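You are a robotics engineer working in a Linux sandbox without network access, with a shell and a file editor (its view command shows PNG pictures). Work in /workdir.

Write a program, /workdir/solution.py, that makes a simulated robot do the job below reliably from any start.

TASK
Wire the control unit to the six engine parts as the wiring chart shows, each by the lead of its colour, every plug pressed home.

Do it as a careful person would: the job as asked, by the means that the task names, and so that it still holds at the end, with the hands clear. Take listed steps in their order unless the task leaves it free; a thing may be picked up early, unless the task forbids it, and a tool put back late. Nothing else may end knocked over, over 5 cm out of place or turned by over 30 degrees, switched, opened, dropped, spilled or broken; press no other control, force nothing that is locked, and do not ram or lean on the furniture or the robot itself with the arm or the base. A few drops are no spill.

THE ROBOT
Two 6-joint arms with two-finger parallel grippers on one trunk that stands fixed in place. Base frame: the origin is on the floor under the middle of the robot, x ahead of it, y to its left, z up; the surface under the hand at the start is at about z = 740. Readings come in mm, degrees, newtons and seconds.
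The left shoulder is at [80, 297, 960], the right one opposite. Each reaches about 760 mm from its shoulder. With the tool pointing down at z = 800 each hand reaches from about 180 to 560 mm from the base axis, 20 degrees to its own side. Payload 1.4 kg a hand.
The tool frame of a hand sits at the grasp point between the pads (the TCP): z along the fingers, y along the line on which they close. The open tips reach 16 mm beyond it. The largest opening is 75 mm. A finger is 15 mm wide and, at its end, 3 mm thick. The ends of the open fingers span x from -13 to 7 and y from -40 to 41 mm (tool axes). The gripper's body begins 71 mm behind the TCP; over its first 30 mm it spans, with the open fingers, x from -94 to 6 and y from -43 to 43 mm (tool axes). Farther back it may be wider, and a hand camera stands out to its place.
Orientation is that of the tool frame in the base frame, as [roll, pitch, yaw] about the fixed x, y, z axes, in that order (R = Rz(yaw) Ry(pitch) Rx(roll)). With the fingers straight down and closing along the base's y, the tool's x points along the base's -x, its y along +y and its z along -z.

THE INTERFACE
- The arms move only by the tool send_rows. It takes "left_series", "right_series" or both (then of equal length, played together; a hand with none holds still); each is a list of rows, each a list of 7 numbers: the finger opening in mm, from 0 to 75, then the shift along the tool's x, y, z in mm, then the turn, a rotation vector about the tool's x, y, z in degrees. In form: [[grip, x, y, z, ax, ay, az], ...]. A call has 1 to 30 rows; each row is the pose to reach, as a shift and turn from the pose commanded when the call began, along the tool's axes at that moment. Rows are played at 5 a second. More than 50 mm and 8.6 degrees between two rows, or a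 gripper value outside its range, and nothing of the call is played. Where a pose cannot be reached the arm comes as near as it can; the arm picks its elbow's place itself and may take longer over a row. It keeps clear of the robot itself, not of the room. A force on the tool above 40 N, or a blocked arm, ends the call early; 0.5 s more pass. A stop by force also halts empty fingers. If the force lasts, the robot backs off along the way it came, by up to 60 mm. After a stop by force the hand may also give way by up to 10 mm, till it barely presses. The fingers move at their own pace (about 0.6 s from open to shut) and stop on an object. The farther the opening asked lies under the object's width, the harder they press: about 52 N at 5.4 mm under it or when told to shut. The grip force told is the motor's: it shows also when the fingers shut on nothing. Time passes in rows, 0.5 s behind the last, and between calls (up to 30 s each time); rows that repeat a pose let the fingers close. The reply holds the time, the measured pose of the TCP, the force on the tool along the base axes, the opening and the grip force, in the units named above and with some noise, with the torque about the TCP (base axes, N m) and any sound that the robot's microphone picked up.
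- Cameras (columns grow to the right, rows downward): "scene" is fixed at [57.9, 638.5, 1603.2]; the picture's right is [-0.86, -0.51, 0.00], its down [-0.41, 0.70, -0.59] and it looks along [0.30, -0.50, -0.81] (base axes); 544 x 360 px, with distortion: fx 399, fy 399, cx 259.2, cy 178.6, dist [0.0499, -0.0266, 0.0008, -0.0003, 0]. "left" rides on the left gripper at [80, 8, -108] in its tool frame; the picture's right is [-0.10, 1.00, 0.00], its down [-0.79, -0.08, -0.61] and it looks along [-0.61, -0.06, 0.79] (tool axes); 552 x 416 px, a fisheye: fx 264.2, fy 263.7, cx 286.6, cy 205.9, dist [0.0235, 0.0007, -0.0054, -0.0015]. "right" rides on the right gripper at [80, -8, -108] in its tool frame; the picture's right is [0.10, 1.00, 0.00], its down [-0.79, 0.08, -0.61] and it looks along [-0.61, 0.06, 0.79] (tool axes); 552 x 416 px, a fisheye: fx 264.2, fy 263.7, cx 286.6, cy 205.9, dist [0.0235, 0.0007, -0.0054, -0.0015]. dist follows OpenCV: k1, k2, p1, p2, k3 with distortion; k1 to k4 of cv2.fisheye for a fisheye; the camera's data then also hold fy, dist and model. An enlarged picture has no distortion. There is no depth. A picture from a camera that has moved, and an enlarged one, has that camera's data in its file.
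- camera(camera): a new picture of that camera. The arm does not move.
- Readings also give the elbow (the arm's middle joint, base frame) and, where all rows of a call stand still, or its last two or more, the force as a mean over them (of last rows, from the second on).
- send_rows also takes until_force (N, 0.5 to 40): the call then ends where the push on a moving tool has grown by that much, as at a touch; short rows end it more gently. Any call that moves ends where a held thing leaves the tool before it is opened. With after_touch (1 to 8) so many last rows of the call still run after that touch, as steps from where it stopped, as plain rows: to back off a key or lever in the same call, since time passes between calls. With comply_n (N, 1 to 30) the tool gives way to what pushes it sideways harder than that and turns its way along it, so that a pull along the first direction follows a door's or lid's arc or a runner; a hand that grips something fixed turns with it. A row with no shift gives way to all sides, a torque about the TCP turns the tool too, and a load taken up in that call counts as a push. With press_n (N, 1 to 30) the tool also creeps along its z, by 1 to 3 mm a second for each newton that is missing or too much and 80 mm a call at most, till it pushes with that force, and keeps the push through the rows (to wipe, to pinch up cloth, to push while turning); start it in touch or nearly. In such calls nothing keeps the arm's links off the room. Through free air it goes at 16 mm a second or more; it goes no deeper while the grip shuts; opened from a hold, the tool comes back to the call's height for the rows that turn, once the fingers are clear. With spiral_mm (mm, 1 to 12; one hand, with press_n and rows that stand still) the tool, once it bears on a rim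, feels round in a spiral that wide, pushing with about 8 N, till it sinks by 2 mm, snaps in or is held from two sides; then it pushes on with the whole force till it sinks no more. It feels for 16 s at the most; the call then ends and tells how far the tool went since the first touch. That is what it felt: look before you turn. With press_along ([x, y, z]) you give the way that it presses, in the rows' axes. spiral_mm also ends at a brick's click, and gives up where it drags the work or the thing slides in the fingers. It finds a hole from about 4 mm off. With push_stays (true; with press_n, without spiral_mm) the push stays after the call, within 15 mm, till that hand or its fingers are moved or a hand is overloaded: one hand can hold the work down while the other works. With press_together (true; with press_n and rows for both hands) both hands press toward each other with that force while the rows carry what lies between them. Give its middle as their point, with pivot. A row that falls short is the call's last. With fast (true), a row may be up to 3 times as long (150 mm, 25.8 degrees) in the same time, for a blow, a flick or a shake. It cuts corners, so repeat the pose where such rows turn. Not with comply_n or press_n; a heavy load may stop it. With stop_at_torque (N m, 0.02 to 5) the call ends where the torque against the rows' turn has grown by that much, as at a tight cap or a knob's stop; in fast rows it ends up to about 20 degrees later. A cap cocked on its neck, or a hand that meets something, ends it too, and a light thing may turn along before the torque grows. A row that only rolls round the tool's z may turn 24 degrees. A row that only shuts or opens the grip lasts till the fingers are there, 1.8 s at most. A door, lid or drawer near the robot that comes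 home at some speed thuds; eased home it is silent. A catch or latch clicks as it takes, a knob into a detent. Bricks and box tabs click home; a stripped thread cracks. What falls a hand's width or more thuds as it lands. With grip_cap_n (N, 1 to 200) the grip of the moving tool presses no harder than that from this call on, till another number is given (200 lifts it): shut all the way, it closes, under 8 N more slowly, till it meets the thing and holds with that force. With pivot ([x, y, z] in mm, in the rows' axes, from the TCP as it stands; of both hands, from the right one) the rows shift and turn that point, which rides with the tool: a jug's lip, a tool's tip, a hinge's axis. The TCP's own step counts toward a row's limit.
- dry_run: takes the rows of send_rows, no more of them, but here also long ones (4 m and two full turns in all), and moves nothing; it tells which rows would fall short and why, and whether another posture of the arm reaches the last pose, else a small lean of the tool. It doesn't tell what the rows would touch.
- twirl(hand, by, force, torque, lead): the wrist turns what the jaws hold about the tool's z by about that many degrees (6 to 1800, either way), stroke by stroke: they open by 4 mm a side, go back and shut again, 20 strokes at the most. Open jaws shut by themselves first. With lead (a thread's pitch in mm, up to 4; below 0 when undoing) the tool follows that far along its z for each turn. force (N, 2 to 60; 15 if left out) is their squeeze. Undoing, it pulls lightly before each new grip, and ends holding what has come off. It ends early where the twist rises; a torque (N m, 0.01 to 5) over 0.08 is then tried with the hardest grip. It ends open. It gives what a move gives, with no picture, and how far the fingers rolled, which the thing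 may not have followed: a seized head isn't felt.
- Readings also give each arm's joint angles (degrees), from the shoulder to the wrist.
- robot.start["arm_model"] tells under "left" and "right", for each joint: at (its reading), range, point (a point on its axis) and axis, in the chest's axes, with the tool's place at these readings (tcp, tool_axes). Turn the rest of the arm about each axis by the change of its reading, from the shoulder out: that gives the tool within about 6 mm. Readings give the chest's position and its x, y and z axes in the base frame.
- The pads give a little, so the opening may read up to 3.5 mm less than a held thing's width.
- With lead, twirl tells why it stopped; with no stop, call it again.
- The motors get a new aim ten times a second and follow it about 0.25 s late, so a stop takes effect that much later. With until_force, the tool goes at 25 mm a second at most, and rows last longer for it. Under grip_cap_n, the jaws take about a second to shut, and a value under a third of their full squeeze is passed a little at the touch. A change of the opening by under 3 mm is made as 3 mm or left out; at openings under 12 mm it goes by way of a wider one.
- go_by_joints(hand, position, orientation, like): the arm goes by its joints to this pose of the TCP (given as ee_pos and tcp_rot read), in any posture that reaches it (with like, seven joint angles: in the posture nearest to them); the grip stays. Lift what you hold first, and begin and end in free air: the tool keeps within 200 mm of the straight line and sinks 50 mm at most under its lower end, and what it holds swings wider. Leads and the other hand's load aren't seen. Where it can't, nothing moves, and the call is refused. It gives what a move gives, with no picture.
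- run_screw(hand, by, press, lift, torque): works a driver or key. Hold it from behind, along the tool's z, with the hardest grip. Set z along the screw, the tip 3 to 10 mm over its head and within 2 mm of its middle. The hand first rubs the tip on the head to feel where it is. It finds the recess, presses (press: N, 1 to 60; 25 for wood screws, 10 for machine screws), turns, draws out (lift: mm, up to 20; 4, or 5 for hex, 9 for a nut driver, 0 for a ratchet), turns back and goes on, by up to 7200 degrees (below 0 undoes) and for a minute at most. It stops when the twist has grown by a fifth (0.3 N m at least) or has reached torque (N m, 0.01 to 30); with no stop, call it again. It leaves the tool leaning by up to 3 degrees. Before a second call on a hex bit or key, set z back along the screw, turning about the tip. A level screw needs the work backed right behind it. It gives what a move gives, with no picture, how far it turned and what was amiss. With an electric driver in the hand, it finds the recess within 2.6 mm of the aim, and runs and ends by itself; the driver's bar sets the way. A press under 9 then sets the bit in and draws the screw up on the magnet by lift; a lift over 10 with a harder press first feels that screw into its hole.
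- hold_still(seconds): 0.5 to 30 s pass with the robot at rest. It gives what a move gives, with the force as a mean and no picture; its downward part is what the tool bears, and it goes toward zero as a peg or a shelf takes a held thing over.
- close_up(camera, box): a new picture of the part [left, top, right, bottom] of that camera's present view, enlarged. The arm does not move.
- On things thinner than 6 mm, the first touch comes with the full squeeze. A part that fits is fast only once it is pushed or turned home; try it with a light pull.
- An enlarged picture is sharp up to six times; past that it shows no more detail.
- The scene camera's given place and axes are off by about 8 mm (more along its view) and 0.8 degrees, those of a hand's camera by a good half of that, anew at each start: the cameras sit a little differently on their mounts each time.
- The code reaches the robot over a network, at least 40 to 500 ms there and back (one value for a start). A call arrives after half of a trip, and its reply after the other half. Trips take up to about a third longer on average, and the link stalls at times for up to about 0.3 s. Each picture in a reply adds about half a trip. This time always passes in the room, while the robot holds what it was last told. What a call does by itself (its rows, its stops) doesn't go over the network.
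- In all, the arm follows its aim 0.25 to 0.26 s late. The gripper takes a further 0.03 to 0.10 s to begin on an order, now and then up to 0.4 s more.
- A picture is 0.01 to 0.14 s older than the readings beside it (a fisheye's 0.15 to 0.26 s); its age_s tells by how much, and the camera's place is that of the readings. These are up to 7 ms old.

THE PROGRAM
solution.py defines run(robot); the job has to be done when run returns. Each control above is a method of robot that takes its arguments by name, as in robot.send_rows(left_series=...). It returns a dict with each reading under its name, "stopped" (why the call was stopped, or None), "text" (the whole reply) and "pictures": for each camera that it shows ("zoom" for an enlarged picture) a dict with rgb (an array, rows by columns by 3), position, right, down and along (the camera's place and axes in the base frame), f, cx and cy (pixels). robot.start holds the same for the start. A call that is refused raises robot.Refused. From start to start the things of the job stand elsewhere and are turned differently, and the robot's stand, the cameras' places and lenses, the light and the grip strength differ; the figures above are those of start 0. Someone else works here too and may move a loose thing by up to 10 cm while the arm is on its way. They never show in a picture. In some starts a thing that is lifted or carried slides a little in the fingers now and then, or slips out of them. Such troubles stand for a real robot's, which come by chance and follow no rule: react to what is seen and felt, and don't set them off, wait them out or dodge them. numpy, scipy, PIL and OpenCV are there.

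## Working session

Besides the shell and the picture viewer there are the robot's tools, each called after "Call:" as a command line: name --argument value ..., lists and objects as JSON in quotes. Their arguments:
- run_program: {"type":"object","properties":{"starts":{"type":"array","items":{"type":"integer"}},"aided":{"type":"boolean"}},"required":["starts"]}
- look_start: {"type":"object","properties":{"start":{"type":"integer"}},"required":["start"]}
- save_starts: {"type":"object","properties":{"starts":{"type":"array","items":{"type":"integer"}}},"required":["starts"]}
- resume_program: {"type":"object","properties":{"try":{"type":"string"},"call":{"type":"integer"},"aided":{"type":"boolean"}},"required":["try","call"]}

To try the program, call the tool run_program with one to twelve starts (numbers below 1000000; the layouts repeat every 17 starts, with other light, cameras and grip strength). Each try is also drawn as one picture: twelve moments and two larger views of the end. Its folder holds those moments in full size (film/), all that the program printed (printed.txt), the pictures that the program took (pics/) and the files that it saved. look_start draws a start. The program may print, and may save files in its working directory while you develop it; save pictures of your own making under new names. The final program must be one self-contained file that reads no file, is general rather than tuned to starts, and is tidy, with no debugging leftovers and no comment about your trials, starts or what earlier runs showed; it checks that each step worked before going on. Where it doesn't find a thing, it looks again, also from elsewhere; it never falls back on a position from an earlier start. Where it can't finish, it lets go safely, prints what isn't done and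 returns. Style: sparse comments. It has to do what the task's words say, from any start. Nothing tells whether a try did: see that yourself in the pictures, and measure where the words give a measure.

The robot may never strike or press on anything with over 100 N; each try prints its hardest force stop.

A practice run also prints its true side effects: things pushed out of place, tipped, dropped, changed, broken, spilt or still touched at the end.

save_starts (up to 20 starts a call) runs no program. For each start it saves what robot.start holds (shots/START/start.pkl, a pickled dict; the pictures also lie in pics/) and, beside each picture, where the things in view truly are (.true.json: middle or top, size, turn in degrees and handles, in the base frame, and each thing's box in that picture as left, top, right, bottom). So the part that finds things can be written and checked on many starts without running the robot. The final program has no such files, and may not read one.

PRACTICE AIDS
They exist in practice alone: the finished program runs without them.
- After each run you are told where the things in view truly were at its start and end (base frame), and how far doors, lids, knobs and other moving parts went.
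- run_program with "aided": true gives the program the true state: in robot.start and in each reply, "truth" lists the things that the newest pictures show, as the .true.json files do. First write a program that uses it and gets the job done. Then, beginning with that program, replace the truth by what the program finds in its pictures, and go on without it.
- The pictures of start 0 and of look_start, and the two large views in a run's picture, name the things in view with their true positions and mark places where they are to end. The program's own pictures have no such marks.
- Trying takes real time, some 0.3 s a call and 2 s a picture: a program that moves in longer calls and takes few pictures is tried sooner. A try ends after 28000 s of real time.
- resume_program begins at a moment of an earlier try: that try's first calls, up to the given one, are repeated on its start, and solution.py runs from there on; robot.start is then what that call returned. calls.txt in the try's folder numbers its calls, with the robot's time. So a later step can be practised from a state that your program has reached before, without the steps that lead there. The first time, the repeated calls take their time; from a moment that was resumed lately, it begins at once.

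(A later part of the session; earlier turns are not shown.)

View /workdir/v/a.png

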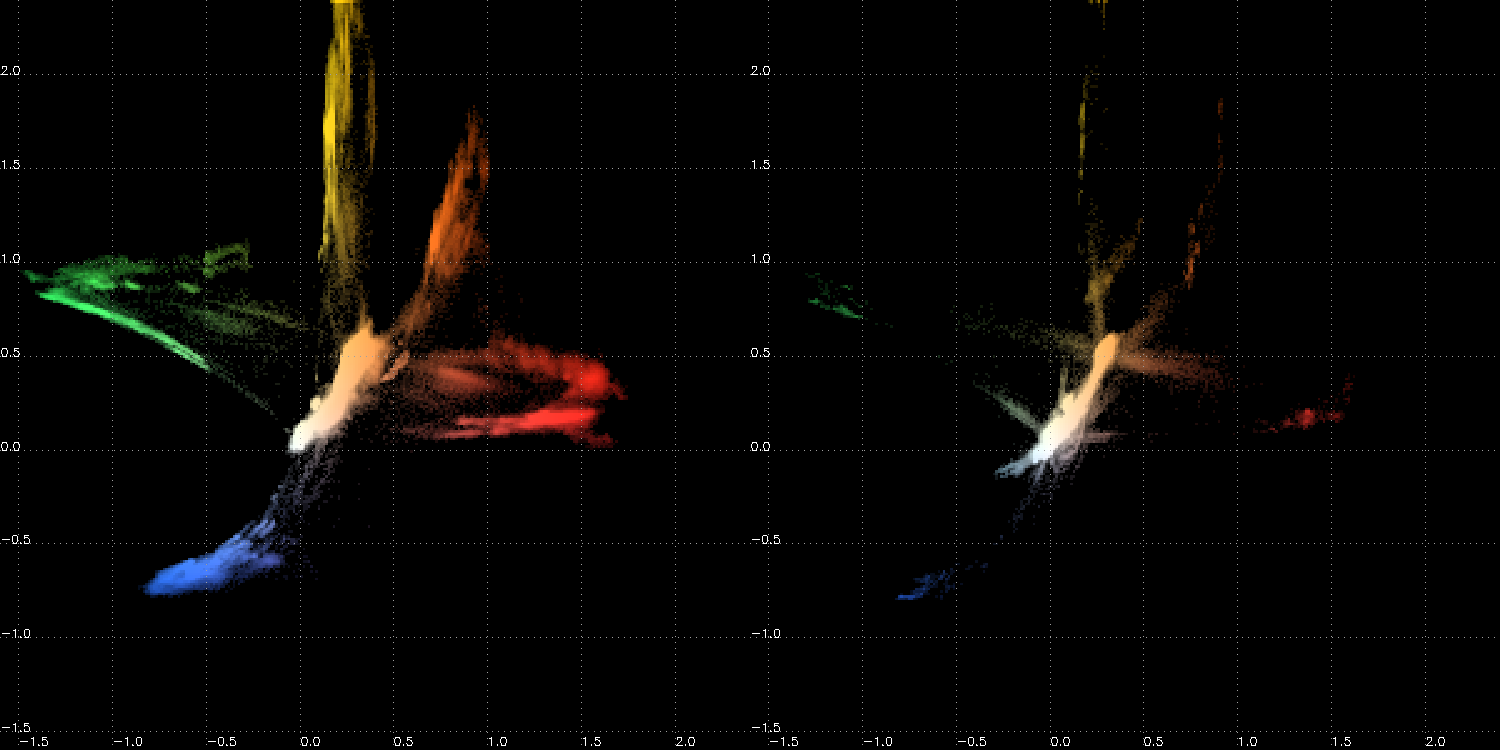

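```bash
cd /workdir; wc -l src/*.py; cat src/a_base.py src/b_view.py
```

```text
  131 src/a_base.py
  225 src/b_view.py
  100 src/c_bench.py
  117 src/d_plug.py
  250 src/e_arm.py
   82 src/f_room.py
   63 src/g_find.py
   82 src/h_plan.py
  236 src/j_job.py
   64 src/z_dev.py
 1350 total
"""Wires the control unit to the six engine parts, one plug at a time.

Lengths are in mm and angles in radians. The bench frame has its origin in the
middle of the row of socket mouths, x into the sockets and z up. A plug's frame
has its origin in the middle of its body, x along its nose and y across its width.
"""
import cv2
import numpy as np
from scipy.ndimage import gaussian_filter1d
from scipy.spatial import ConvexHull
from scipy.spatial.transform import Rotation

DEG = np.pi / 180
TABLE = 740.
SOCKET_HEIGHT = 46.
SOCKETS = {'PEDAL': 362., 'AIR': 266., 'OXYGEN': 176., '1': 100., '2': 60., '3': 20., '4': -20.,
           '5': -60., '6': -100., 'CRANK': -176., 'COIL': -258., 'THROTTLE': -362.}
CHART = {'blue': ('1', 'AIR'), 'red': ('2', 'PEDAL'), 'yellow': ('3', 'CRANK'),
         'green': ('4', 'OXYGEN'), 'orange': ('5', 'THROTTLE'), 'white': ('6', 'COIL')}
BODY = np.array([12., 10., 7.])
NOSE_TIP = 22.
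WOOD = np.array([170., 125., 72.])
X, Y, Z = np.eye(3)


class Trouble(Exception):
    """A step did not work; the caller looks again and retries."""


# ---------------------------------------------------------------- geometry

def norm(v, **kw):
    return np.linalg.norm(v, axis=-1, **kw)


def unit(v):
    return v / np.maximum(norm(v, keepdims=True), 1e-12)


def ramp(v, zero, one):
    return np.clip((v - zero) / (one - zero), 0, 1)


def wrap(angle):
    return (angle + np.pi) % (2 * np.pi) - np.pi


def turn(v):
    return cv2.Rodrigues(np.asarray(v, float))[0]


def turn_of(R):
    return Rotation.from_matrix(R).as_rotvec()


def frame(R=None, p=(0, 0, 0)):
    T = np.eye(4)
    T[:3, 3] = p
    if R is not None:
        T[:3, :3] = R
    return T


def inv(T):
    return frame(T[:3, :3].T, -T[:3, :3].T @ T[:3, 3])


def apply(T, P):
    return np.asarray(P, float) @ T[:3, :3].T + T[:3, 3]


def shifted(T, d):
    return frame(T[:3, :3], T[:3, 3] + d)


def nudged(T, x):
    return T @ frame(turn(x[3:]), x[:3])


def difference(A, B):
    """The shift and turn, in A's axes, that lead from A to B."""
    D = inv(A) @ B
    return np.r_[D[:3, 3], turn_of(D[:3, :3])]


def heading_of(T):
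    return np.arctan2(T[1, 0], T[0, 0])


def tool_axes(heading, tilt):
    """Fingers down, then swung forward by tilt; the camera trails behind."""
    return turn(Z * heading) @ turn(-Y * tilt) @ np.diag([-1., 1, -1])


def corners(lo, hi):
    return np.array([(x, y, z) for x in (lo[0], hi[0]) for y in (lo[1], hi[1]) for z in (lo[2], hi[2])], float)


def planes_of(points):
    return np.unique(ConvexHull(points).equations.round(6), axis=0)


def hidden(P, eye, planes, margin=0.):
    """Which points a convex solid hides from the eye."""
    start = planes[:, :3] @ eye + planes[:, 3] - margin
    rate = (P - eye) @ planes[:, :3].T
    t = -start / np.where(np.abs(rate) < 1e-9, 1e-9, rate)
    enter = np.where(rate < 0, t, 0).max(-1).clip(0)
    return enter < np.where(rate >= 0, t, 1).min(-1).clip(None, 1)


def box_distance(P, lo, hi):
    d = np.maximum(np.subtract(lo, P), np.subtract(P, hi))
    return norm(np.maximum(d, 0)) + np.minimum(d.max(-1), 0)


# Cuts through a finger: tool z, the x of its sloping edge, its thickness.
FINGER = [(16, -4.3, 3), (-3, -22, 6.2), (-20, -38, 10.5), (-45, -66, 20), (-62, -94, 26)]
CAMERA_BODY = ((62, -26, -140), (108, 26, -94))
HAND_BODY = ((-96, -47, -250), (7, 47, -60))


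def gripper_solids(width):
    solids = [corners(*HAND_BODY)]
    for side in (1, -1):
        for pair in zip(FINGER, FINGER[1:]):
            solids.append(np.array([(x, side * (width / 2 + y), z)
                                    for z, far, thick in pair for x in (7, far) for y in (0, thick)]))
    return solids


# ---------------------------------------------------------------- pictures

def sample(image, uv):
    flat = np.asarray(uv, np.float32).reshape(-1, 2)
    padded = np.concatenate([flat, np.zeros((-len(flat) % 1024, 2), np.float32)]).reshape(-1, 1024, 2)
    out = cv2.remap(image, padded, None, cv2.INTER_LINEAR, borderMode=cv2.BORDER_REPLICATE)
    return out.reshape((-1,) + image.shape[2:])[:len(flat)].reshape(np.shape(uv)[:-1] + image.shape[2:])


def chroma(rgb):
    logs = np.log(np.maximum(rgb, 0) + 8)
    return logs[..., 0] - logs[..., 1], logs[..., 1] - logs[..., 2]


def likeness(rgb, colour):
    """From 0 to 1, how well balanced pixels fit a colour."""
    a, b = chroma(rgb)
    lit = ramp(rgb.max(-1), 25, 50)
    if colour == 'red':
        return ramp(a - b, .15, .55) * ramp(a, .35, .6) * lit
    if colour == 'orange':
        return ramp(a, .42, .58) * ramp(a - b, .4, .15) * ramp(rgb[..., 0], 80, 120)
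    if colour == 'yellow':
        return ramp(b - 1.85 * a, .2, .45) * ramp(a, -.25, -.1) * ramp(b, .35, .55) * ramp(rgb[..., 0], 60, 100)
    if colour == 'green':
        return ramp(-a, .08, .35) * ramp(b, -.05, .1) * lit
    if colour == 'blue':
        return ramp(-a - b, .25, .55) * ramp(-b, .05, .25) * lit
    if colour == 'white':
        return ramp(np.hypot(a, b - .03), .36, .22) * ramp(rgb[..., 2], 95, 140)
    if colour == 'dark':
        return ramp(np.hypot(a, b), .5, .3) * ramp(rgb.mean(-1), 140, 100)
    return ramp(np.hypot(a - .3, (b - .53) * .6), .22, .13)


class View:
    """A hand camera's picture, with its lens and the state of the hand."""

    def __init__(self, picture, arm):
        self.f = np.array([picture['f'], picture.get('fy', picture['f'])], float)
        self.c = np.array([picture['cx'], picture['cy']], float)
        self.k = np.array(picture['dist']) if picture.get('model') == 'fisheye' else None
        self.size = np.array(picture['rgb'].shape[1::-1])
        u, _, vt = np.linalg.svd(np.array([picture['right'], picture['down'], picture['along']]).T)
        self.reported = frame(u @ vt, picture['position'])
        self.arm, self.q, self.width = arm, arm.q.copy(), arm.width
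        self.rgb = picture['rgb'].astype(np.float32)
        if arm.gain is not None:
            self.rgb *= arm.gain.astype(np.float32)
            small = self.rgb[::4, ::4]
            wood = (likeness(small, 'wood') > .8) & (small[..., 0] > 50)
            if wood.mean() > .06:
                self.rgb *= np.float32(np.clip(WOOD[0] / np.median(small[wood][:, 0]), .6, 1.6))
        self.gripper = [planes_of(solid) for solid in gripper_solids(self.width)]

    @property
    def pose(self):
        return self.arm.true_pose(self.q) @ self.arm.mount

    def distort(self, t):
        u = t * t
        return 1 + u * (self.k[0] + u * (self.k[1] + u * (self.k[2] + u * self.k[3])))

    def project(self, P):
        if self.k is None:
            return P[..., :2] / np.maximum(P[..., 2:], 1e-3) * self.f + self.c
        t = np.minimum(np.arctan2(norm(P[..., :2], keepdims=True), P[..., 2:]), 1.4)
        return unit(P[..., :2]) * t * self.distort(t) * self.f + self.c

    def rays(self, uv):
        p = (np.asarray(uv, float) - self.c) / self.f
        if self.k is None:
            return unit(np.concatenate([p, np.ones_like(p[..., :1])], -1))
        r = t = np.minimum(norm(p, keepdims=True), 1.25)
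        for _ in range(5):
            t = r / self.distort(t)
        return np.concatenate([unit(p) * np.sin(t), np.cos(t)], -1)

    def sees(self, P, margin=1.):
        """Which points (camera frame) lie in the picture and clear of the gripper."""
        uv = self.project(P)
        seen = (uv > 3).all(-1) & (uv < self.size - 4).all(-1) & (P[..., 2] > .52 * norm(P))
        if margin is not None:
            mount = self.arm.mount
            in_tool = apply(mount, P)
            for planes in self.gripper:
                seen &= ~hidden(in_tool, mount[:3, 3], planes, margin)
        return seen


# Edge samples are rows of ten: point, direction, outward side and kind.
DARK_INSIDE, LIGHT_INSIDE, METAL_INSIDE, PLUG_BODY, PLUG_DARK = range(5)


def line(a, b, outward, count, kind):
    a, b = np.asarray(a, float), np.asarray(b, float)
    rows = np.empty((count, 10))
    rows[:, :3] = a + (np.arange(count)[:, None] + .5) / count * (b - a)
    rows[:, 3:] = (*unit(b - a), *outward, kind)
    return rows


def rectangle(x, y, z, width, height, counts, kind):
    w, h = width / 2, height / 2
    return np.vstack([line((x, y - w + .8, z + s * h), (x, y + w - .8, z + s * h), s * Z, counts[0], kind) for s in (1, -1)]
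                     + [line((x, y + s * w, z - h + .8), (x, y + s * w, z + h - .8), s * Y, counts[1], kind) for s in (1, -1)])


def outline(middle, half, radius, eye, counts, kind):
    """The silhouette of a rounded box as seen from the eye."""
    rows, inner, axes = [np.empty((0, 10))], np.subtract(half, radius), np.eye(3)
    for a, b, c in ((0, 1, 2), (1, 2, 0), (2, 0, 1)):
        for sb, sc in ((1, 1), (1, -1), (-1, 1), (-1, -1)):
            edge = middle + sb * inner[b] * axes[b] + sc * inner[c] * axes[c]
            v = eye - edge
            if counts[a] and (v[b] * sb > radius) != (v[c] * sc > radius):
                reach = np.arccos(min(radius / np.hypot(v[b], v[c]), 1))
                angles = np.arctan2(v[c], v[b]) + np.array([reach, -reach])
                angle = angles[np.argmax(np.cos(angles) * sb + np.sin(angles) * sc)]
                n, d = np.cos(angle) * axes[b] + np.sin(angle) * axes[c], (inner[a] - .3) * axes[a]
                rows.append(line(edge + radius * n - d, edge + radius * n + d, n, counts[a], kind))
    return np.vstack(rows)


def edge_profiles(view, T, edges, reach, colour):
    """Each edge's place in the picture, its normal, and the edge strength along that normal."""
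    P, R = apply(T, edges[:, :3]), T[:3, :3]
    uv = view.project(P)
    along = unit(view.project(P + .2 * edges[:, 3:6] @ R.T) - uv)
    normal = along[:, ::-1] * [1, -1]
    normal *= np.sign(np.sum(normal * (view.project(P + .2 * edges[:, 6:9] @ R.T) - uv), 1, keepdims=True))
    steps = np.arange(-2 * reach - 6, 2 * reach + 7) / 2
    spread = np.array([-1., 0, 1])[:, None] * (1 if view.k is not None else 2)
    rgb = sample(view.rgb, uv[:, None, None] + steps[:, None, None] * normal[:, None, None]
                 + spread * along[:, None, None]).mean(2)
    slope = 2 * gaussian_filter1d(np.log(rgb + 60), 1.5, axis=1, order=1)
    kind = edges[:, 9, None]
    if colour is None:
        strength = np.select([kind == DARK_INSIDE, kind == LIGHT_INSIDE],
                             [slope.mean(2), -slope[..., 2]], 2 * (slope[..., 0] - slope[..., 2]))
    else:
        inside = np.where(kind == PLUG_BODY, likeness(rgb, colour), likeness(rgb, 'dark'))
        strength = norm(slope) * np.roll(inside, 5, 1) * (1 - .8 * np.roll(inside, -5, 1))
    return uv, normal, steps[6:-6], strength[:, 6:-6]


def fit_edges(view, T, edges_for, spread, reaches, colour=None, prior=None):
    """Refines a pose (camera frame) against a model's edges.

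    Returns the pose, the information on it and the share of edges that fit."""
    prior = T if prior is None else prior
    stiffness = np.diag(1 / np.square(spread))
    for reach in reaches:
        edges = edges_for(T)
        if len(edges) < 12:
            return T, np.zeros((6, 6)), 0.
        uv, normal, steps, strength = edge_profiles(view, T, edges, int(np.ceil(reach)) + 1, colour)
        rows = np.arange(len(edges))
        peak = 1 + (np.minimum(strength, .12 + .1 * strength) * np.exp(-.7 * (steps / reach) ** 2))[:, 1:-1].argmax(1)
        for _ in range(3):
            peak = np.clip(peak + np.argmax([strength[rows, peak + s] for s in (-1, 0, 1)], 0) - 1, 1, len(steps) - 2)
        a, b, c = (strength[rows, peak + s] for s in (-1, 0, 1))
        found = uv + normal * (steps[peak] + .5 * np.clip(.5 * (a - c) / np.minimum(a - 2 * b + c, -1e-9), -1, 1))[:, None]
        trust = ramp(b, .008, .03)

        def misfit(pose):
            return np.sum((view.project(apply(pose, edges[:, :3])) - found) * normal, 1)

        scale = max(reach / 3, .5)
        for _ in range(4):
            r = misfit(T)
            J = np.array([(misfit(nudged(T, e)) - r) / 1e-4 for e in np.eye(6) * 1e-4]).T
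            weight = trust / (1 + (r / scale) ** 2) ** 2 / (2 * scale) ** 2
            information = J.T @ (J * weight[:, None])
            T = nudged(T, np.linalg.solve(information + stiffness, stiffness @ difference(T, prior) - J.T @ (weight * r)))
    return T, information, float(np.mean((np.abs(misfit(T)) < 2 * scale) * trust))


def best_shift(view, T, edges, reach, colour=None, depths=(0,)):
    """Moves a model across and along the line of sight so that the most edges fall on edges in the picture."""
    if len(edges) < 12:
        return T
    middle = apply(T, edges[:, :3]).mean(0)
    centre, scales = view.project(middle), -np.array(depths) / (norm(middle) + depths)
    growth = np.abs(scales).max() * norm(view.project(apply(T, edges[:, :3])) - centre).max()
    uv, normal, steps, strength = edge_profiles(view, T, edges, int(1.5 * reach + growth) + 2, colour)
    strength = gaussian_filter1d(np.clip(strength, 0, .08), 1 + reach / 8, axis=1)
    grid = np.stack(np.meshgrid(*2 * [np.linspace(-reach, reach, 33)]), -1).reshape(-1, 2)
    offsets = grid @ normal.T + scales[:, None, None] * np.sum((uv - centre) * normal, 1)
    score = strength[np.arange(len(edges)), np.rint(2 * (offsets - steps[0])).astype(int)].sum(-1)
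    depth, shift = np.unravel_index((score * (1 - .1 * (norm(grid) / reach) ** 2)).argmax(), score.shape)
    a, b = view.rays([centre, centre + grid[shift]])
    return frame(turn(np.cross(a, b))) @ shifted(T, a * depths[depth])


def finger_edges(width, eye):
    rows = []
    for s in (1, -1):
        y = s * width / 2
        rows += [line((7, y + s * 2.97, 15), (7, y + s * 6.02, -2), s * Y, 10, DARK_INSIDE),
                 line((7, y + s * 6.42, -5), (7, y + s * 9.52, -18), s * Y, 6, DARK_INSIDE),
                 line((7, y + s * .5, 16), (7, y + s * 2, 16), Z, 6, DARK_INSIDE)]
        if s * eye[1] < width / 2 - 4:
            rows += [line((-5.25, y + s * .05, 15), (-24.7, y + s * .53, -6), -s * Y, 10, DARK_INSIDE),
                     line((5.5, y, 16), (-2.7, y, 16), -s * Y + .1 * Z, 4, DARK_INSIDE)]
    return np.vstack(rows)


def fit_fingers(view):
    """Where the camera sits in the tool frame, from a picture of the fingertips."""
    start = inv(view.arm.mount)

    def edges_for(T):
        edges = finger_edges(view.width, inv(T)[:3, 3])
        return edges[view.sees(apply(T, edges[:, :3]), None)]

    fits = []
    for depth in (0, -5, 5, -10, 10):
        T = shifted(start, Z * depth)
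        T = shifted(start, best_shift(view, T, edges_for(T), 70)[:3, 3] - start[:3, 3])
        fits.append(fit_edges(view, T, edges_for, [8] * 3 + [.002] * 3, (12, 8, 5, 3, 2), prior=start))
    T, _, share = max(fits, key=lambda fit: fit[2])
    return inv(T)[:3, 3], share
```

```bash
cd /workdir; cat src/c_bench.py src/d_plug.py
```

```text
# ---------------------------------------------------------------- the bench in pictures

PLUG_SOLID = planes_of(corners((-22, -10, -7), (12, 10, 7)))
SOCKET_SOLID = planes_of(corners((0, -12, -9), (14, 12, 9)))
BENCH_EDGES = np.vstack(
    [rectangle(13.9, y, 21, 18.15, 16.15, (4, 4), LIGHT_INSIDE) if name.isdigit()
     else rectangle(13.8, y, 24, 64.15, 17.15, (10, 4), LIGHT_INSIDE) for name, y in SOCKETS.items()]
    + [line((8, -390, -46.3), (8, 390, -46.3), -Z, 70, METAL_INSIDE)])


def bench_edges(view, T, plugs):
    """The bench's visible edges; plugs are the poses (bench frame) of plugs in front of it."""
    eye = inv(T)[:3, 3]
    near = [y for y in SOCKETS.values() if norm(eye - Y * y) < 480]
    rows = [BENCH_EDGES]
    for y in near:
        rows.append(outline(np.array([7.93, y, 0]), (7.93, 12.15, 9.23), 3, eye, (3, 6, 4), DARK_INSIDE))
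        if view.k is None:
            rows.append(rectangle(2.45, y, 0, 13.2, 7.2, (4, 2), DARK_INSIDE)[4:])
    edges = np.vstack(rows)
    sight = unit(eye - edges[:, :3])
    edges = edges[(norm(eye - edges[:, :3]) < 480) & (sight[:, 0] < -.3) & view.sees(apply(T, edges[:, :3]), 1.5)]
    seen = np.ones(len(edges), bool)
    for y in near:
        own = (edges[:, 9] == DARK_INSIDE) & (np.abs(edges[:, 1] - y) < 15)
        seen &= own | ~hidden(edges[:, :3] - Y * y, eye - Y * y, SOCKET_SOLID, .5)
    for plug in plugs:
        seen &= ~hidden(apply(inv(plug), edges[:, :3]), apply(inv(plug), eye), PLUG_SOLID, 1.)
    return edges[seen]


def fit_bench(view, T, plugs=(), slack=6.):
    """Refines the bench's pose in the camera frame; slack is how far off it may be."""
    def edges_for(pose):
        return bench_edges(view, pose, plugs)

    edges = edges_for(T)
    if len(edges) < 30:
        return T, np.zeros((6, 6)), 0.
    middle = frame(p=np.median(edges[:, :3], 0))
    reach = slack * view.f[0] / np.percentile(norm(apply(T, edges[:, :3])), 30)
    start = best_shift(view, T, edges, reach)

    def centred(pose):
        rows = edges_for(pose @ inv(middle))
        rows[:, :3] -= middle[:3, 3]
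        return rows

    reaches = (5, 4, 3, 2, 1.5) if view.k is not None else (10, 6, 4, 3, 2)
    pose, information, share = fit_edges(view, start @ middle, centred, [slack] * 3 + [slack / 250] * 3, reaches,
                                         prior=T @ middle)
    lever = np.eye(6)
    lever[:3, 3:] = np.cross(middle[:3, 3], np.eye(3))
    return pose @ inv(middle), lever.T @ information @ lever, share


def search_bench(view):
    """Finds the bench in a wide picture with no guess of where it stands."""
    grey = np.log(cv2.GaussianBlur(view.rgb.mean(2), (0, 0), 1.5) + 20)
    dark = cv2.morphologyEx(grey, cv2.MORPH_BLACKHAT, np.ones((27, 27), np.uint8))
    dark = cv2.GaussianBlur(dark * likeness(cv2.GaussianBlur(view.rgb, (0, 0), 1.5), 'dark'), (0, 0), 3)
    rows, columns = np.nonzero((dark == cv2.dilate(dark, np.ones((13, 13), np.uint8))) & (dark > .2))
    camera, level = view.pose, TABLE + SOCKET_HEIGHT
    eye, rays = camera[:3, 3], view.rays(np.c_[columns, rows])
    lines = rays @ camera[:3, :3].T
    spots = eye + lines * ((level - eye[2]) / np.minimum(lines[:, 2], -.05))[:, None]
    keep = np.nonzero(view.sees(rays * 300, 4.) & (norm(spots - eye) < 700) & (spots[:, 0] > 350))[0]
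    keep = keep[np.argsort(-dark[rows[keep], columns[keep]])][:30]
    ys = np.array(list(SOCKETS.values()))
    first, second = (index.ravel() for index in np.triu_indices(len(ys), 2))
    guesses = []
    for a in keep:
        for b in keep:
            if not 70 < spots[a, 1] - spots[b, 1] < 450 or abs(spots[a, 0] - spots[b, 0]) > 160:
                continue
            for ratio in np.linspace(.86, 1.16, 7):
                step = (spots[a] - eye) - (spots[b] - eye) * ratio
                scale = (ys[first] - ys[second]) / norm(step)
                way = unit(step)
                for i in np.nonzero(np.abs(np.log(scale * ratio ** .5)) < .22)[0] if abs(way[2]) < .12 and way[1] > .85 else ():
                    inward = unit(np.cross(way, Z))
                    guesses.append(frame(np.c_[inward, way, np.cross(inward, way)],
                                         eye + (spots[a] - eye) * scale[i] - way * ys[first[i]] - 3 * inward))
    if not guesses:
        return None
    poses = inv(camera) @ np.array(guesses)
    mouths = np.c_[np.full(len(ys), 3.), ys, np.zeros(len(ys))]
    places = np.einsum('nij,kj->nki', poses[:, :3, :3], np.r_[mouths, mouths + (11, 20, 0), mouths + (11, 0, -24)])
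    values = sample(np.minimum(dark, .5), view.project(places + poses[:, None, :3, 3])).reshape(len(poses), 3, -1)
    score = np.clip(values[:, 0] - values[:, 1:].mean(1), -.1, .3).sum(1)
    fits = []
    for _ in range(8):
        best = score.argmax()
        fits.append(fit_bench(view, poses[best], slack=12))
        score[norm(poses[:, :3, 3] - poses[best, :3, 3]) < 14] = -np.inf
    T, _, _ = max(fits, key=lambda fit: fit[2])
    fits = [fit_bench(view, T @ frame(p=Y * shift), slack=8) for shift in (0, 40, -40, 80, -80)]
    return max(fits, key=lambda fit: fit[2])


# ---------------------------------------------------------------- plugs in pictures

def ring(x, radius):
    angles = np.arange(8) * np.pi / 4
    return np.c_[np.full(8, x), radius * np.cos(angles), radius * np.sin(angles)]


# The convex pieces of a plug from its cable to its nose: where each ends, its corners, whether it is coloured.
PLUG_PIECES = [(-22, np.r_[ring(-30, 2.3), ring(-22, 2.3)], True), (-12, np.r_[ring(-22, 3.2), ring(-12, 5)], False),
               (12, corners(.5 - BODY, BODY - .5), True), (22, corners((12, -6.5, -3.5), (22, 6.5, 3.5)), False)]
BODY_SOLID = planes_of(corners(-BODY, BODY))
TAIL_SOLID = planes_of(np.r_[ring(-40, 3), ring(-22, 3.4), ring(-12, 5.2)])
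NOSE_SOLID = planes_of(PLUG_PIECES[3][1])


def plug_edges(view, T, seated=False):
    eye = inv(T)[:3, 3]
    body = outline(np.zeros(3), (12.1, 10.03, 7.05), 1.75, eye, (12, 12, 7), PLUG_BODY)
    body = body[~hidden(body[:, :3], eye, TAIL_SOLID, .5) & ~hidden(body[:, :3], eye, NOSE_SOLID, -.1)]
    rows = [np.empty((0, 10))]
    if not seated:
        rows += [outline(X * 16, (5.95, 6.55, 3.5), radius, eye, counts, PLUG_DARK) for radius, counts in ((0, (5, 0, 0)), (1.2, (0, 7, 0)))]
    facing, offset = np.arctan2(eye[2], eye[1]), np.hypot(eye[1], eye[2])
    span = np.arccos(np.clip((5 + .175 * (eye[0] + 12)) / offset, -1, 1))
    if .1 < span < 3:
        for angle in (facing + span, facing - span):
            u = np.cos(angle) * Y + np.sin(angle) * Z
            rows.append(line(5 * u - 12 * X, 3.25 * u - 22 * X, u, 5, PLUG_DARK))
    if eye[0] < -.3 * offset:
        for angle in facing + span * np.linspace(-.85, .85, 11):
            u = np.cos(angle) * Y + np.sin(angle) * Z
            rows.append(np.r_[4.95 * u - 12.1 * X, np.cross(X, u), u, PLUG_DARK][None])
    dark = np.vstack(rows)
    dark = dark[(np.abs(dark[:, 0]) > 12) & ~hidden(dark[:, :3] + .7 * dark[:, 6:9] * (dark[:, :1] > 0), eye, BODY_SOLID)]
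    edges = np.r_[body, dark[(dark[:, 0] < 21) | (np.abs(dark[:, 1]) < 5.3)]]
    return edges[view.sees(apply(T, edges[:, :3]), .2)]


class Patch:
    """A small square of a picture round a point, resampled for matching whole plugs."""

    def __init__(self, view, point, colour, half=42., count=70):
        self.view, self.count = view, count
        across = unit(np.cross(Y, point))
        self.axes = np.array([across, np.cross(unit(point), across), unit(point)])
        self.f = norm(point) * count / (2 * half)
        grid = (np.stack(np.meshgrid(*2 * [np.arange(count)]), -1) - count / 2) / self.f
        points = np.dstack([grid, np.ones((count, count))]) @ self.axes * norm(point)
        blur = .4 * view.f[0] / self.f
        rgb = sample(cv2.GaussianBlur(view.rgb, (0, 0), blur) if blur > 1 else view.rgb, view.project(points))
        self.seen = view.sees(points, .5).astype(np.float32)
        self.coloured = likeness(rgb, colour).astype(np.float32)
        self.dark = likeness(rgb, 'dark').astype(np.float32)

    def labels(self, T):
        """0 for background, then 1 to 4 for the plug's pieces."""
        labels, eye_x = np.zeros((self.count,) * 2, np.uint8), inv(T)[0, 3]
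        nearest = min(sum(eye_x > piece[0] for piece in PLUG_PIECES), 3)
        for i in sorted(range(4), key=lambda i: -abs(i - nearest)):
            P = apply(T, PLUG_PIECES[i][1]) @ self.axes.T
            uv = np.rint(16 * (P[:, :2] / P[:, 2:] * self.f + self.count / 2)).astype(np.int32)
            cv2.fillConvexPoly(labels, cv2.convexHull(uv), i + 1, shift=4)
        return labels

    def match(self, T, reach):
        """How well a plug fits near this pose, up to 1, and the pose moved to where it fits best."""
        labels = self.labels(T)
        rim = (cv2.dilate(labels, np.ones((7, 7), np.uint8)) > 0) & (labels == 0)
        rim &= cv2.dilate((labels == 1).astype(np.uint8), np.ones((9, 9), np.uint8)) == 0
        body, dark = (labels == 3) + .7 * (labels == 1), (labels == 2) | (labels == 4)
        pad = int(np.ceil(reach * self.f / norm(T[:3, 3])))
        total = 0
        for image, weights in ((2 * self.coloured - 1, body), (2 * self.dark - 1, 1.3 * dark),
                               (self.coloured, -.9 * rim - .5 * dark), (self.dark, -.3 * rim)):
            total = total + cv2.matchTemplate(np.pad(image * self.seen, pad), weights.astype(np.float32), cv2.TM_CCORR)
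        row, column = np.unravel_index(total.argmax(), total.shape)
        step = np.array([column - pad, row - pad]) @ self.axes[:2] * norm(T[:3, 3]) / self.f
        return total.max() / (body.sum() + 1.3 * dark.sum()), shifted(T, step)


def lying(position, heading, on_edge=False):
    return frame(turn(Z * heading) @ turn(X * on_edge * np.pi / 2), (*position[:2], TABLE + (10 if on_edge else 7)))


def on_table(camera, rays, height):
    lines = rays @ camera[:3, :3].T
    return camera[:3, 3] + lines * ((TABLE + height - camera[2, 3]) / np.minimum(lines[..., 2:], -.02))


def match_lying(view, point, colour, reach):
    """The best fits of a plug near a point, lying flat and lying on edge: their scores and poses."""
    camera = view.pose
    patch = Patch(view, apply(inv(camera), point), colour, 34. + reach)
    fits = []
    for on_edge in (False, True):
        def attempt(position, heading, reach):
            score, T = patch.match(inv(camera) @ lying(position, heading, on_edge), reach)
            return score, on_table(camera, T[:3, 3], 10 if on_edge else 7), heading

        best = max((attempt(point, heading * DEG, reach) for heading in range(0, 360, 15)), key=lambda fit: fit[0])
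        best = max((attempt(best[1], best[2] + d * DEG, 2) for d in (-8, -4, 0, 4, 8)), key=lambda fit: fit[0])
        fits.append((best[0], lying(*best[1:], on_edge)))
    return fits


def fit_plug(view, T, colour, spread, slack=2., prior=None, seated=False):
    """Refines a plug's pose (camera frame) in an enlarged picture; returns it and the share of edges that fit."""
    def edges_for(pose):
        return plug_edges(view, pose, seated)

    size = view.f[0] / norm(T[:3, 3])
    start = best_shift(view, T, edges_for(T), slack * size, colour, np.linspace(-4, 4, 9) * slack)
    reaches = np.maximum(size * np.array([1.4, 1, .7, .5, .35, .35]), 2)
    fit, _, share = fit_edges(view, frame(T[:3, :3], start[:3, 3]), edges_for, spread, reaches, colour, T if prior is None else prior)
    return fit, share
```

```bash
cd /workdir; cat src/e_arm.py src/f_room.py
```

```text
# ---------------------------------------------------------------- arms

JOINTS = [0, 1, 3, 4, 5, 6]
STIFFNESS = np.array([80, 80, 80, 10, 10, 10]) * 1000.
FRICTION = np.array([.26, .62, .62, .36, .4, .38]) * DEG
# An arm's errors: joint offsets, sag under load, the camera's shift and turn on its mount, a shift of the whole arm.
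USUAL_ERRORS = np.r_[np.zeros(7), [.35 * DEG] * 3, np.zeros(11)]
ERROR_SPREAD = np.r_[[.4 * DEG] * 3, [3 * DEG] * 3, [.25 * DEG] * 6, [5.] * 3, [.5 * DEG] * 3, [20.] * 3]


def about(axis, angle):
    c, s = np.cos(angle), np.sin(angle)
    return np.array((((1, 0, 0), (0, c, -s), (0, s, c)), ((c, 0, s), (0, 1, 0), (-s, 0, c)), ((c, -s, 0), (s, c, 0), (0, 0, 1)))[axis])


class Arm:
    """One arm: its kinematics, what is known of its errors, and its motion.

    Joint angles are the motors' readings; poses are true ones unless named otherwise."""

    def __init__(self, robot, name):
        self.robot, self.name = robot, name
        self.side = 1 if name == 'left' else -1
        model = robot.start['arm_model'][name]
        points = np.array(model['point'])[JOINTS] + robot.start['chest position']
        self.signs = np.array([-self.side, 1, 1, 1, -self.side, -self.side])
        self.zero = np.array([0, 0, 0, 0, 90, 0])
        self.limits = np.sort(self.angles(np.array(model['range']).T), 0)
        q = self.angles(model['at'])
        self.base = np.r_[points[0, :2], points[1, 2]]
        self.offset = norm(points[1] - self.base)
        self.upper, self.fore = norm(np.diff(points[1:4], axis=0))
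        self.crook = q[1] + q[2] - np.arccos((points[3, 2] - points[2, 2]) / self.fore)
        self.link = (points[4] - points[3]) @ about(2, q[0]) @ about(1, q[1:4].sum()) @ Z
        self.reach = np.zeros(3)
        wrist = self.forward(q)
        self.reach = apply(inv(wrist), np.add(model['tcp'], robot.start['chest position'])) * (1, 0, 1)
        self.errors = USUAL_ERRORS.copy()
        self.gain = None
        self.read(robot.start)
        self.aim = self.q.copy()
        self.grip, self.synced = 75., False
        self.way, self.lag = np.zeros(6), np.array([-FRICTION, FRICTION])
        self.lens = View(robot.start['pictures'][name], self)
        self.given_mount = inv(self.forward(self.q)) @ self.lens.reported
        table = apply(inv(self.lens.reported), np.mgrid[240:450:5, -200:400:5, TABLE:TABLE + 1].reshape(3, -1).T)
        self.gain = WOOD / np.median(sample(self.lens.rgb, self.lens.project(table[self.lens.sees(table, 8.)])), 0)

    def angles(self, degrees):
        return (np.asarray(degrees, float)[..., JOINTS] - self.zero) * self.signs * DEG

    def chain(self, q):
        """The tool's pose and each joint's point and axis."""
        R = about(2, q[0])
        shoulder = self.base + R[:, 0] * self.offset
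        elbow = shoulder + R @ about(1, q[1])[:, 2] * self.upper
        pitch = elbow + R @ about(1, q[1] + q[2] - self.crook)[:, 2] * self.fore
        link = R @ about(1, q[1] + q[2] + q[3])
        wrist = pitch + link[:, 2] * self.link
        tool = link @ about(0, q[4]) @ about(2, q[5])
        return (frame(tool, wrist + tool @ self.reach), np.array([self.base, shoulder, elbow, pitch, wrist, wrist]),
                np.array([Z, R[:, 1], R[:, 1], R[:, 1], link[:, 0], tool[:, 2]]))

    def forward(self, q):
        return self.chain(q)[0]

    def jacobian(self, q, point):
        _, points, axes = self.chain(q)
        return np.r_[np.cross(axes, point - points).T, axes.T]

    def inverse(self, T):
        wrist = T[:3, 3] - T[:3, :3] @ self.reach - self.base
        azimuth = np.arctan2(wrist[1], wrist[0])
        M = about(2, -azimuth) @ T[:3, :3]
        pitch = np.arctan2(M[0, 2], M[2, 2]) % (2 * np.pi)
        out = np.hypot(*wrist[:2]) - self.offset - self.link * np.sin(pitch)
        up = wrist[2] - self.link * np.cos(pitch)
        cosine = (out ** 2 + up ** 2 - self.upper ** 2 - self.fore ** 2) / (2 * self.upper * self.fore)
        bend = np.arccos(np.clip(cosine, -1, 1))
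        lift = np.arctan2(out, up) - np.arctan2(self.fore * np.sin(bend), self.upper + self.fore * np.cos(bend))
        elbow = bend + self.crook
        return np.array([azimuth, lift, elbow, pitch - lift - elbow, -np.arcsin(np.clip(M[1, 2], -1, 1)),
                         np.arctan2(M[1, 0], M[1, 1])])

    def room(self, q):
        """The least angle left to a joint's limit or to a stretched elbow."""
        return min((q - self.limits[0]).min(), (self.limits[1] - q).min(), q[2] - self.crook - 14 * DEG)

    def loads(self, q):
        T, points, axes = self.chain(q)
        lever = T[:3, 3] - T[:3, :3] @ self.reach / 2 - points
        return (axes[:, 1] * lever[:, 0] - axes[:, 0] * lever[:, 1]) / 400

    def bent(self, q):
        return self.errors[:6] + self.errors[6:12] * self.loads(q)

    def true_pose(self, q):
        return shifted(self.forward(q + self.bent(q)), self.errors[18:])

    def solve(self, T):
        q = self.inverse(shifted(T, -self.errors[18:]))
        return q - self.bent(q - self.bent(q))

    @property
    def pose(self):
        return self.true_pose(self.q)

    @property
    def mount(self):
        return frame(turn(self.errors[15:18]) @ self.given_mount[:3, :3], self.given_mount[:3, 3] + self.errors[12:15])

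    def read(self, reply):
        turned = Rotation.from_euler('xyz', reply[self.name + '_tcp_rot'], degrees=True).as_matrix()
        self.q = self.inverse(frame(turned, reply[self.name + '_ee_pos']))
        self.width = reply[self.name + '_width']
        self.force = np.array(reply[self.name + '_force'])
        self.readings = [float(angle) for angle in reply[self.name + '_joint angles']]

    def play(self, aims, grip=None, **options):
        """Commands these joint angles, one a row."""
        self.grip = self.grip if grip is None else grip
        for first in range(0, len(aims), 30):
            part, start = aims[first:first + 30], self.forward(self.aim)
            rows = [[float(v) for v in (self.grip, *difference(start, self.forward(q)) / (1, 1, 1, DEG, DEG, DEG))] for q in part]
            reply = self.robot.send_rows(**{self.name + '_series': rows}, **options)
            self.read(reply)
            self.aim = part[-1].copy()
            if reply['stopped'] or 'out of reach' in reply['text']:
                self.aim, self.synced = self.q.copy(), False
                raise Trouble(f'the {self.name} arm stopped short: {reply["stopped"] or "out of reach"}')
        return reply

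    def sync(self):
        """Rows count from the commanded pose, so after a stop it is set anew, in free air."""
        T = self.forward(self.q)
        turned = Rotation.from_matrix(T[:3, :3]).as_euler('xyz', degrees=True)
        q = self.q
        reply = self.robot.go_by_joints(hand=self.name, position=T[:3, 3].tolist(), orientation=turned.tolist(), like=self.readings)
        self.read(reply)
        log('sync', (q - self.q) / DEG, reply['text'].split('chest axes')[1][40:])
        self.aim, self.synced = q, not reply['stopped']

    def steps(self, start, end, stride):
        """Joint angles from start to end, with the tool moving by stride (mm) at most."""
        move = difference(self.forward(start), self.forward(end))
        count = int(max(norm(move[:3]), 300 * norm(move[3:]), 300 * np.abs(end - start).max()) / stride) + 1
        return [start + (end - start) * k / count for k in range(1, count + 1)]

    def follow(self, path, grip=None, stride=30., rest=0):
        """Moves through these joint angles, aiming ahead by what friction holds each joint back."""
        aims, at = [], self.q
        for q in path:
            moved = np.abs(q - at)
            self.way = np.where(moved > .12 * DEG, np.sign(q - at), self.way)
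            lag = np.where(self.way > 0, self.lag[1], self.lag[0]) * np.abs(self.way)
            aims += [step + lag for step in self.steps(at, q, stride)]
            at = q
        aims = self.steps(self.aim, aims[0], 36) + aims[1:] + aims[-1:] * rest
        reply = self.play(aims, grip)
        if stride < 8:
            index = (self.way > 0).astype(int), np.arange(6)
            self.lag[index] += .3 * np.clip(self.aim - self.q - self.lag[index], -.4 * DEG, .4 * DEG) * (moved > .7 * DEG)
        return reply

    def glide(self, *poses, grip=None, stride=4.):
        path = [self.solve(T) for T in poses]
        if min(self.room(q) for q in path) < -2 * DEG:
            raise Trouble(f'the {self.name} arm cannot reach that far')
        return self.follow(path, grip, stride)

    def leaning(self, q, point, force):
        """The aim at which the soft joints, standing at q, press a point of the tool with this force."""
        return q + self.jacobian(q, apply(self.forward(q), point))[:3].T @ force / STIFFNESS

    def set_grip(self, grip):
        return self.play([self.aim] * 4, grip)

    def look(self):
        return View(self.robot.camera(camera=self.name)['pictures'][self.name], self)

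    def zoom(self, point, half):
        """An enlarged picture of what lies within half (mm) of a point in the camera frame."""
        u, v = self.lens.project(np.asarray(point, float))
        reach = max(half * self.lens.f[0] / norm(point), 44)
        width, height = self.lens.size
        u, v = np.clip(u, reach, width - reach), np.clip(v, reach, height - reach)
        box = [int(round(value)) for value in (u - reach, v - reach, u + reach, v + reach)]
        return View(self.robot.close_up(camera=self.name, box=box)['pictures']['zoom'], self)


class Calibration:
    """The bench's place and both arms' errors, from every sight of the bench so far."""

    PLAY = .15 * DEG

    def __init__(self, arms):
        self.arms, self.sights, self.fingers = arms, [], {}
        self.bench = None

    def count(self, arm):
        return sum(sight[0] is arm for sight in self.sights)

    def add(self, view, T, information):
        if self.bench is None:
            seen = view.pose @ T
            self.bench = frame(turn(Z * heading_of(seen)), (*seen[:2, 3], TABLE + SOCKET_HEIGHT))
        covariance = 2 * np.linalg.inv(information + 1e-6 * np.eye(6))
        covariance[4, 4] += (1.5 * DEG) ** 2
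        self.sights.append((view.arm, view.q, T, covariance))
        self.update(4 if self.count(view.arm) < 6 else 1)

    def update(self, rounds):
        size = len(USUAL_ERRORS)
        for _ in range(rounds):
            spread = np.r_[1e3, 1e3, 1, ERROR_SPREAD, ERROR_SPREAD]
            A = np.diag(1 / spread ** 2)
            b = np.concatenate([np.zeros(3)] + [USUAL_ERRORS - arm.errors for arm in self.arms]) / spread ** 2
            for n, arm in enumerate(self.arms):
                own = 3 + n * size + np.arange(size)
                for J, r, weight in self.evidence(arm):
                    index = np.r_[:3, own]
                    A[np.ix_(index, index)] += J.T @ weight @ J
                    b[index] += J.T @ weight @ r
            step = np.linalg.solve(A, b)
            self.bench = frame(turn(Z * step[2]) @ self.bench[:3, :3], self.bench[:3, 3] + (*step[:2], 0))
            for arm, change in zip(self.arms, step[3:].reshape(2, -1)):
                arm.errors = arm.errors + change

    def evidence(self, arm):
        """Each measurement's derivatives (by the bench's place and the arm's errors), misfit and weight."""
        q = arm.lens.q
        read = arm.forward(q)[:3, 3]
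        joints = arm.jacobian(q, read)[:3]
        yield (np.c_[np.zeros((3, 3)), joints, joints * arm.loads(q), np.zeros((3, 6)), np.eye(3)],
               read - arm.true_pose(q)[:3, 3], np.eye(3) / 6 ** 2)
        if arm in self.fingers:
            yield np.eye(24)[15:18], self.fingers[arm] - arm.mount[:3, 3], np.eye(3) / .3 ** 2
        for q, T, covariance in (sight[1:] for sight in self.sights if sight[0] is arm):
            tool = arm.true_pose(q)
            camera = tool @ arm.mount
            seen, axes = camera @ T, tool[:3, :3]
            back = np.kron(np.eye(2), seen[:3, :3].T)
            joints = back @ arm.jacobian(q + arm.bent(q), seen[:3, 3] - arm.errors[18:])
            mount = back @ np.block([[axes, np.cross(axes.T, seen[:3, 3] - camera[:3, 3]).T], [np.zeros((3, 3)), axes]])
            weight = np.linalg.inv(covariance + self.PLAY ** 2 * joints @ joints.T)
            r = difference(seen, self.bench)
            yield (np.c_[-back[:, [0, 1, 5]], joints, joints * arm.loads(q), mount, back[:, :3]], r,
                   weight / (1 + r @ weight @ r / 30 * (self.count(arm) > 5)))


# ---------------------------------------------------------------- what the hands must keep clear of

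BENCH_BOXES = [((8, -445, -46), (125, 445, -40)), ((14, -400, -40), (120, 400, 35)), ((20, -420, -40), (120, 400, 54)),
               ((30, -290, -40), (100, -226, 68)), ((36, 336, -40), (100, 392, 128)), ((140, -230, -46), (300, 230, 500))]
BENCH_BOXES += [((0, y - 12, -9), (14, y + 12, 9)) for y in SOCKETS.values()]
ROBOT_BOX = ((-300, -430, 0), (135, 430, 925))


def gripper_points(width):
    """Points on the hand's surface, fingertips first."""
    points = []
    for z in (16, 11, 5, -3, -12, -20, -32, -45, -54, -62):
        far, thick = (np.interp(-z, [-cut[0] for cut in FINGER], [cut[k] for cut in FINGER]) for k in (1, 2))
        points += [(x, side * (width / 2 + y), z) for side in (1, -1) for y in (0, thick)
                   for x in np.linspace(7, far, 3 if z > -15 else 6)]
    for (x0, y0, z0), (x1, y1, z1) in (((-94, -44, -210), (7, 44, -70)), CAMERA_BODY):
        points += list(np.mgrid[x0:x1:5j, y0:y1:5j, z0:z1:5j].reshape(3, -1).T)
    return np.array(points)


class Room:
    """The fixed things round the hands, and the plugs that are home."""

    def __init__(self, calibration):
        self.calibration, self.seated, self.hands = calibration, {}, {}

    @property
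    def bench(self):
        return self.calibration.bench

    def socket(self, name, gap=0.):
        """A plug's pose with its body this far from the socket."""
        return self.bench @ frame(p=(-BODY[0] - gap, SOCKETS[name], 0))

    def seated_plugs(self):
        return [frame(p=(-BODY[0], SOCKETS[name], 0)) for name in self.seated]

    def hand(self, T, width):
        if width not in self.hands:
            self.hands[width] = gripper_points(width)
        return apply(T, self.hands[width])

    def clearance(self, T, width):
        """The gap between the hand and the room; the fingers alone may come down to the table."""
        points = self.hand(T, round(width))
        gap = min(box_distance(points, *ROBOT_BOX).min(), points[-250:, 2].min() - TABLE - 4)
        if self.bench is None:
            return gap
        points = apply(inv(self.bench), points)
        points = points[points[:, 0] > -90]
        if not len(points):
            return min(gap, 40)
        boxes = np.array(BENCH_BOXES + [((-36, SOCKETS[name] - 10, -7), (0, SOCKETS[name] + 10, 7)) for name in self.seated])
        return min(gap, 40, box_distance(points[:, None], boxes[:, 0], boxes[:, 1]).min())

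    def route(self, arm, goal, width, height):
        """Joint angles that lead to the goal over a safe height."""
        start, end = arm.pose, arm.solve(goal)
        needed = min(12, self.clearance(start, width) - 1, self.clearance(goal, width) - 1)
        routes = []
        for level in height + np.array([0, 40, 90, 150]):
            for back in (0, 35, 80):
                path = [arm.q]
                for T in (start, goal):
                    rise = max(TABLE + level - T[2, 3], 0)
                    near = self.bench is not None and apply(inv(self.bench), T[:3, 3])[0] > -120
                    q = arm.solve(shifted(T, Z * rise - X * back * near))
                    if (rise or back * near) and arm.room(q) > 0:
                        path.append(q)
                path.append(end)
                poses = [arm.true_pose(q) for a, b in zip(path, path[1:]) for q in arm.steps(a, b, 20)]
                lowest = min(start[2, 3], goal[2, 3], TABLE + height - 20) - 2
                margin = min(min(self.clearance(T, width) - needed, T[2, 3] - lowest) for T in poses)
                if margin >= 0:
                    return path[1:]
                routes.append((margin, path[1:]))
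        margin, path = max(routes, key=lambda route: route[0])
        if margin < -6:
            raise Trouble(f'no clear way for the {arm.name} arm')
        return path
```

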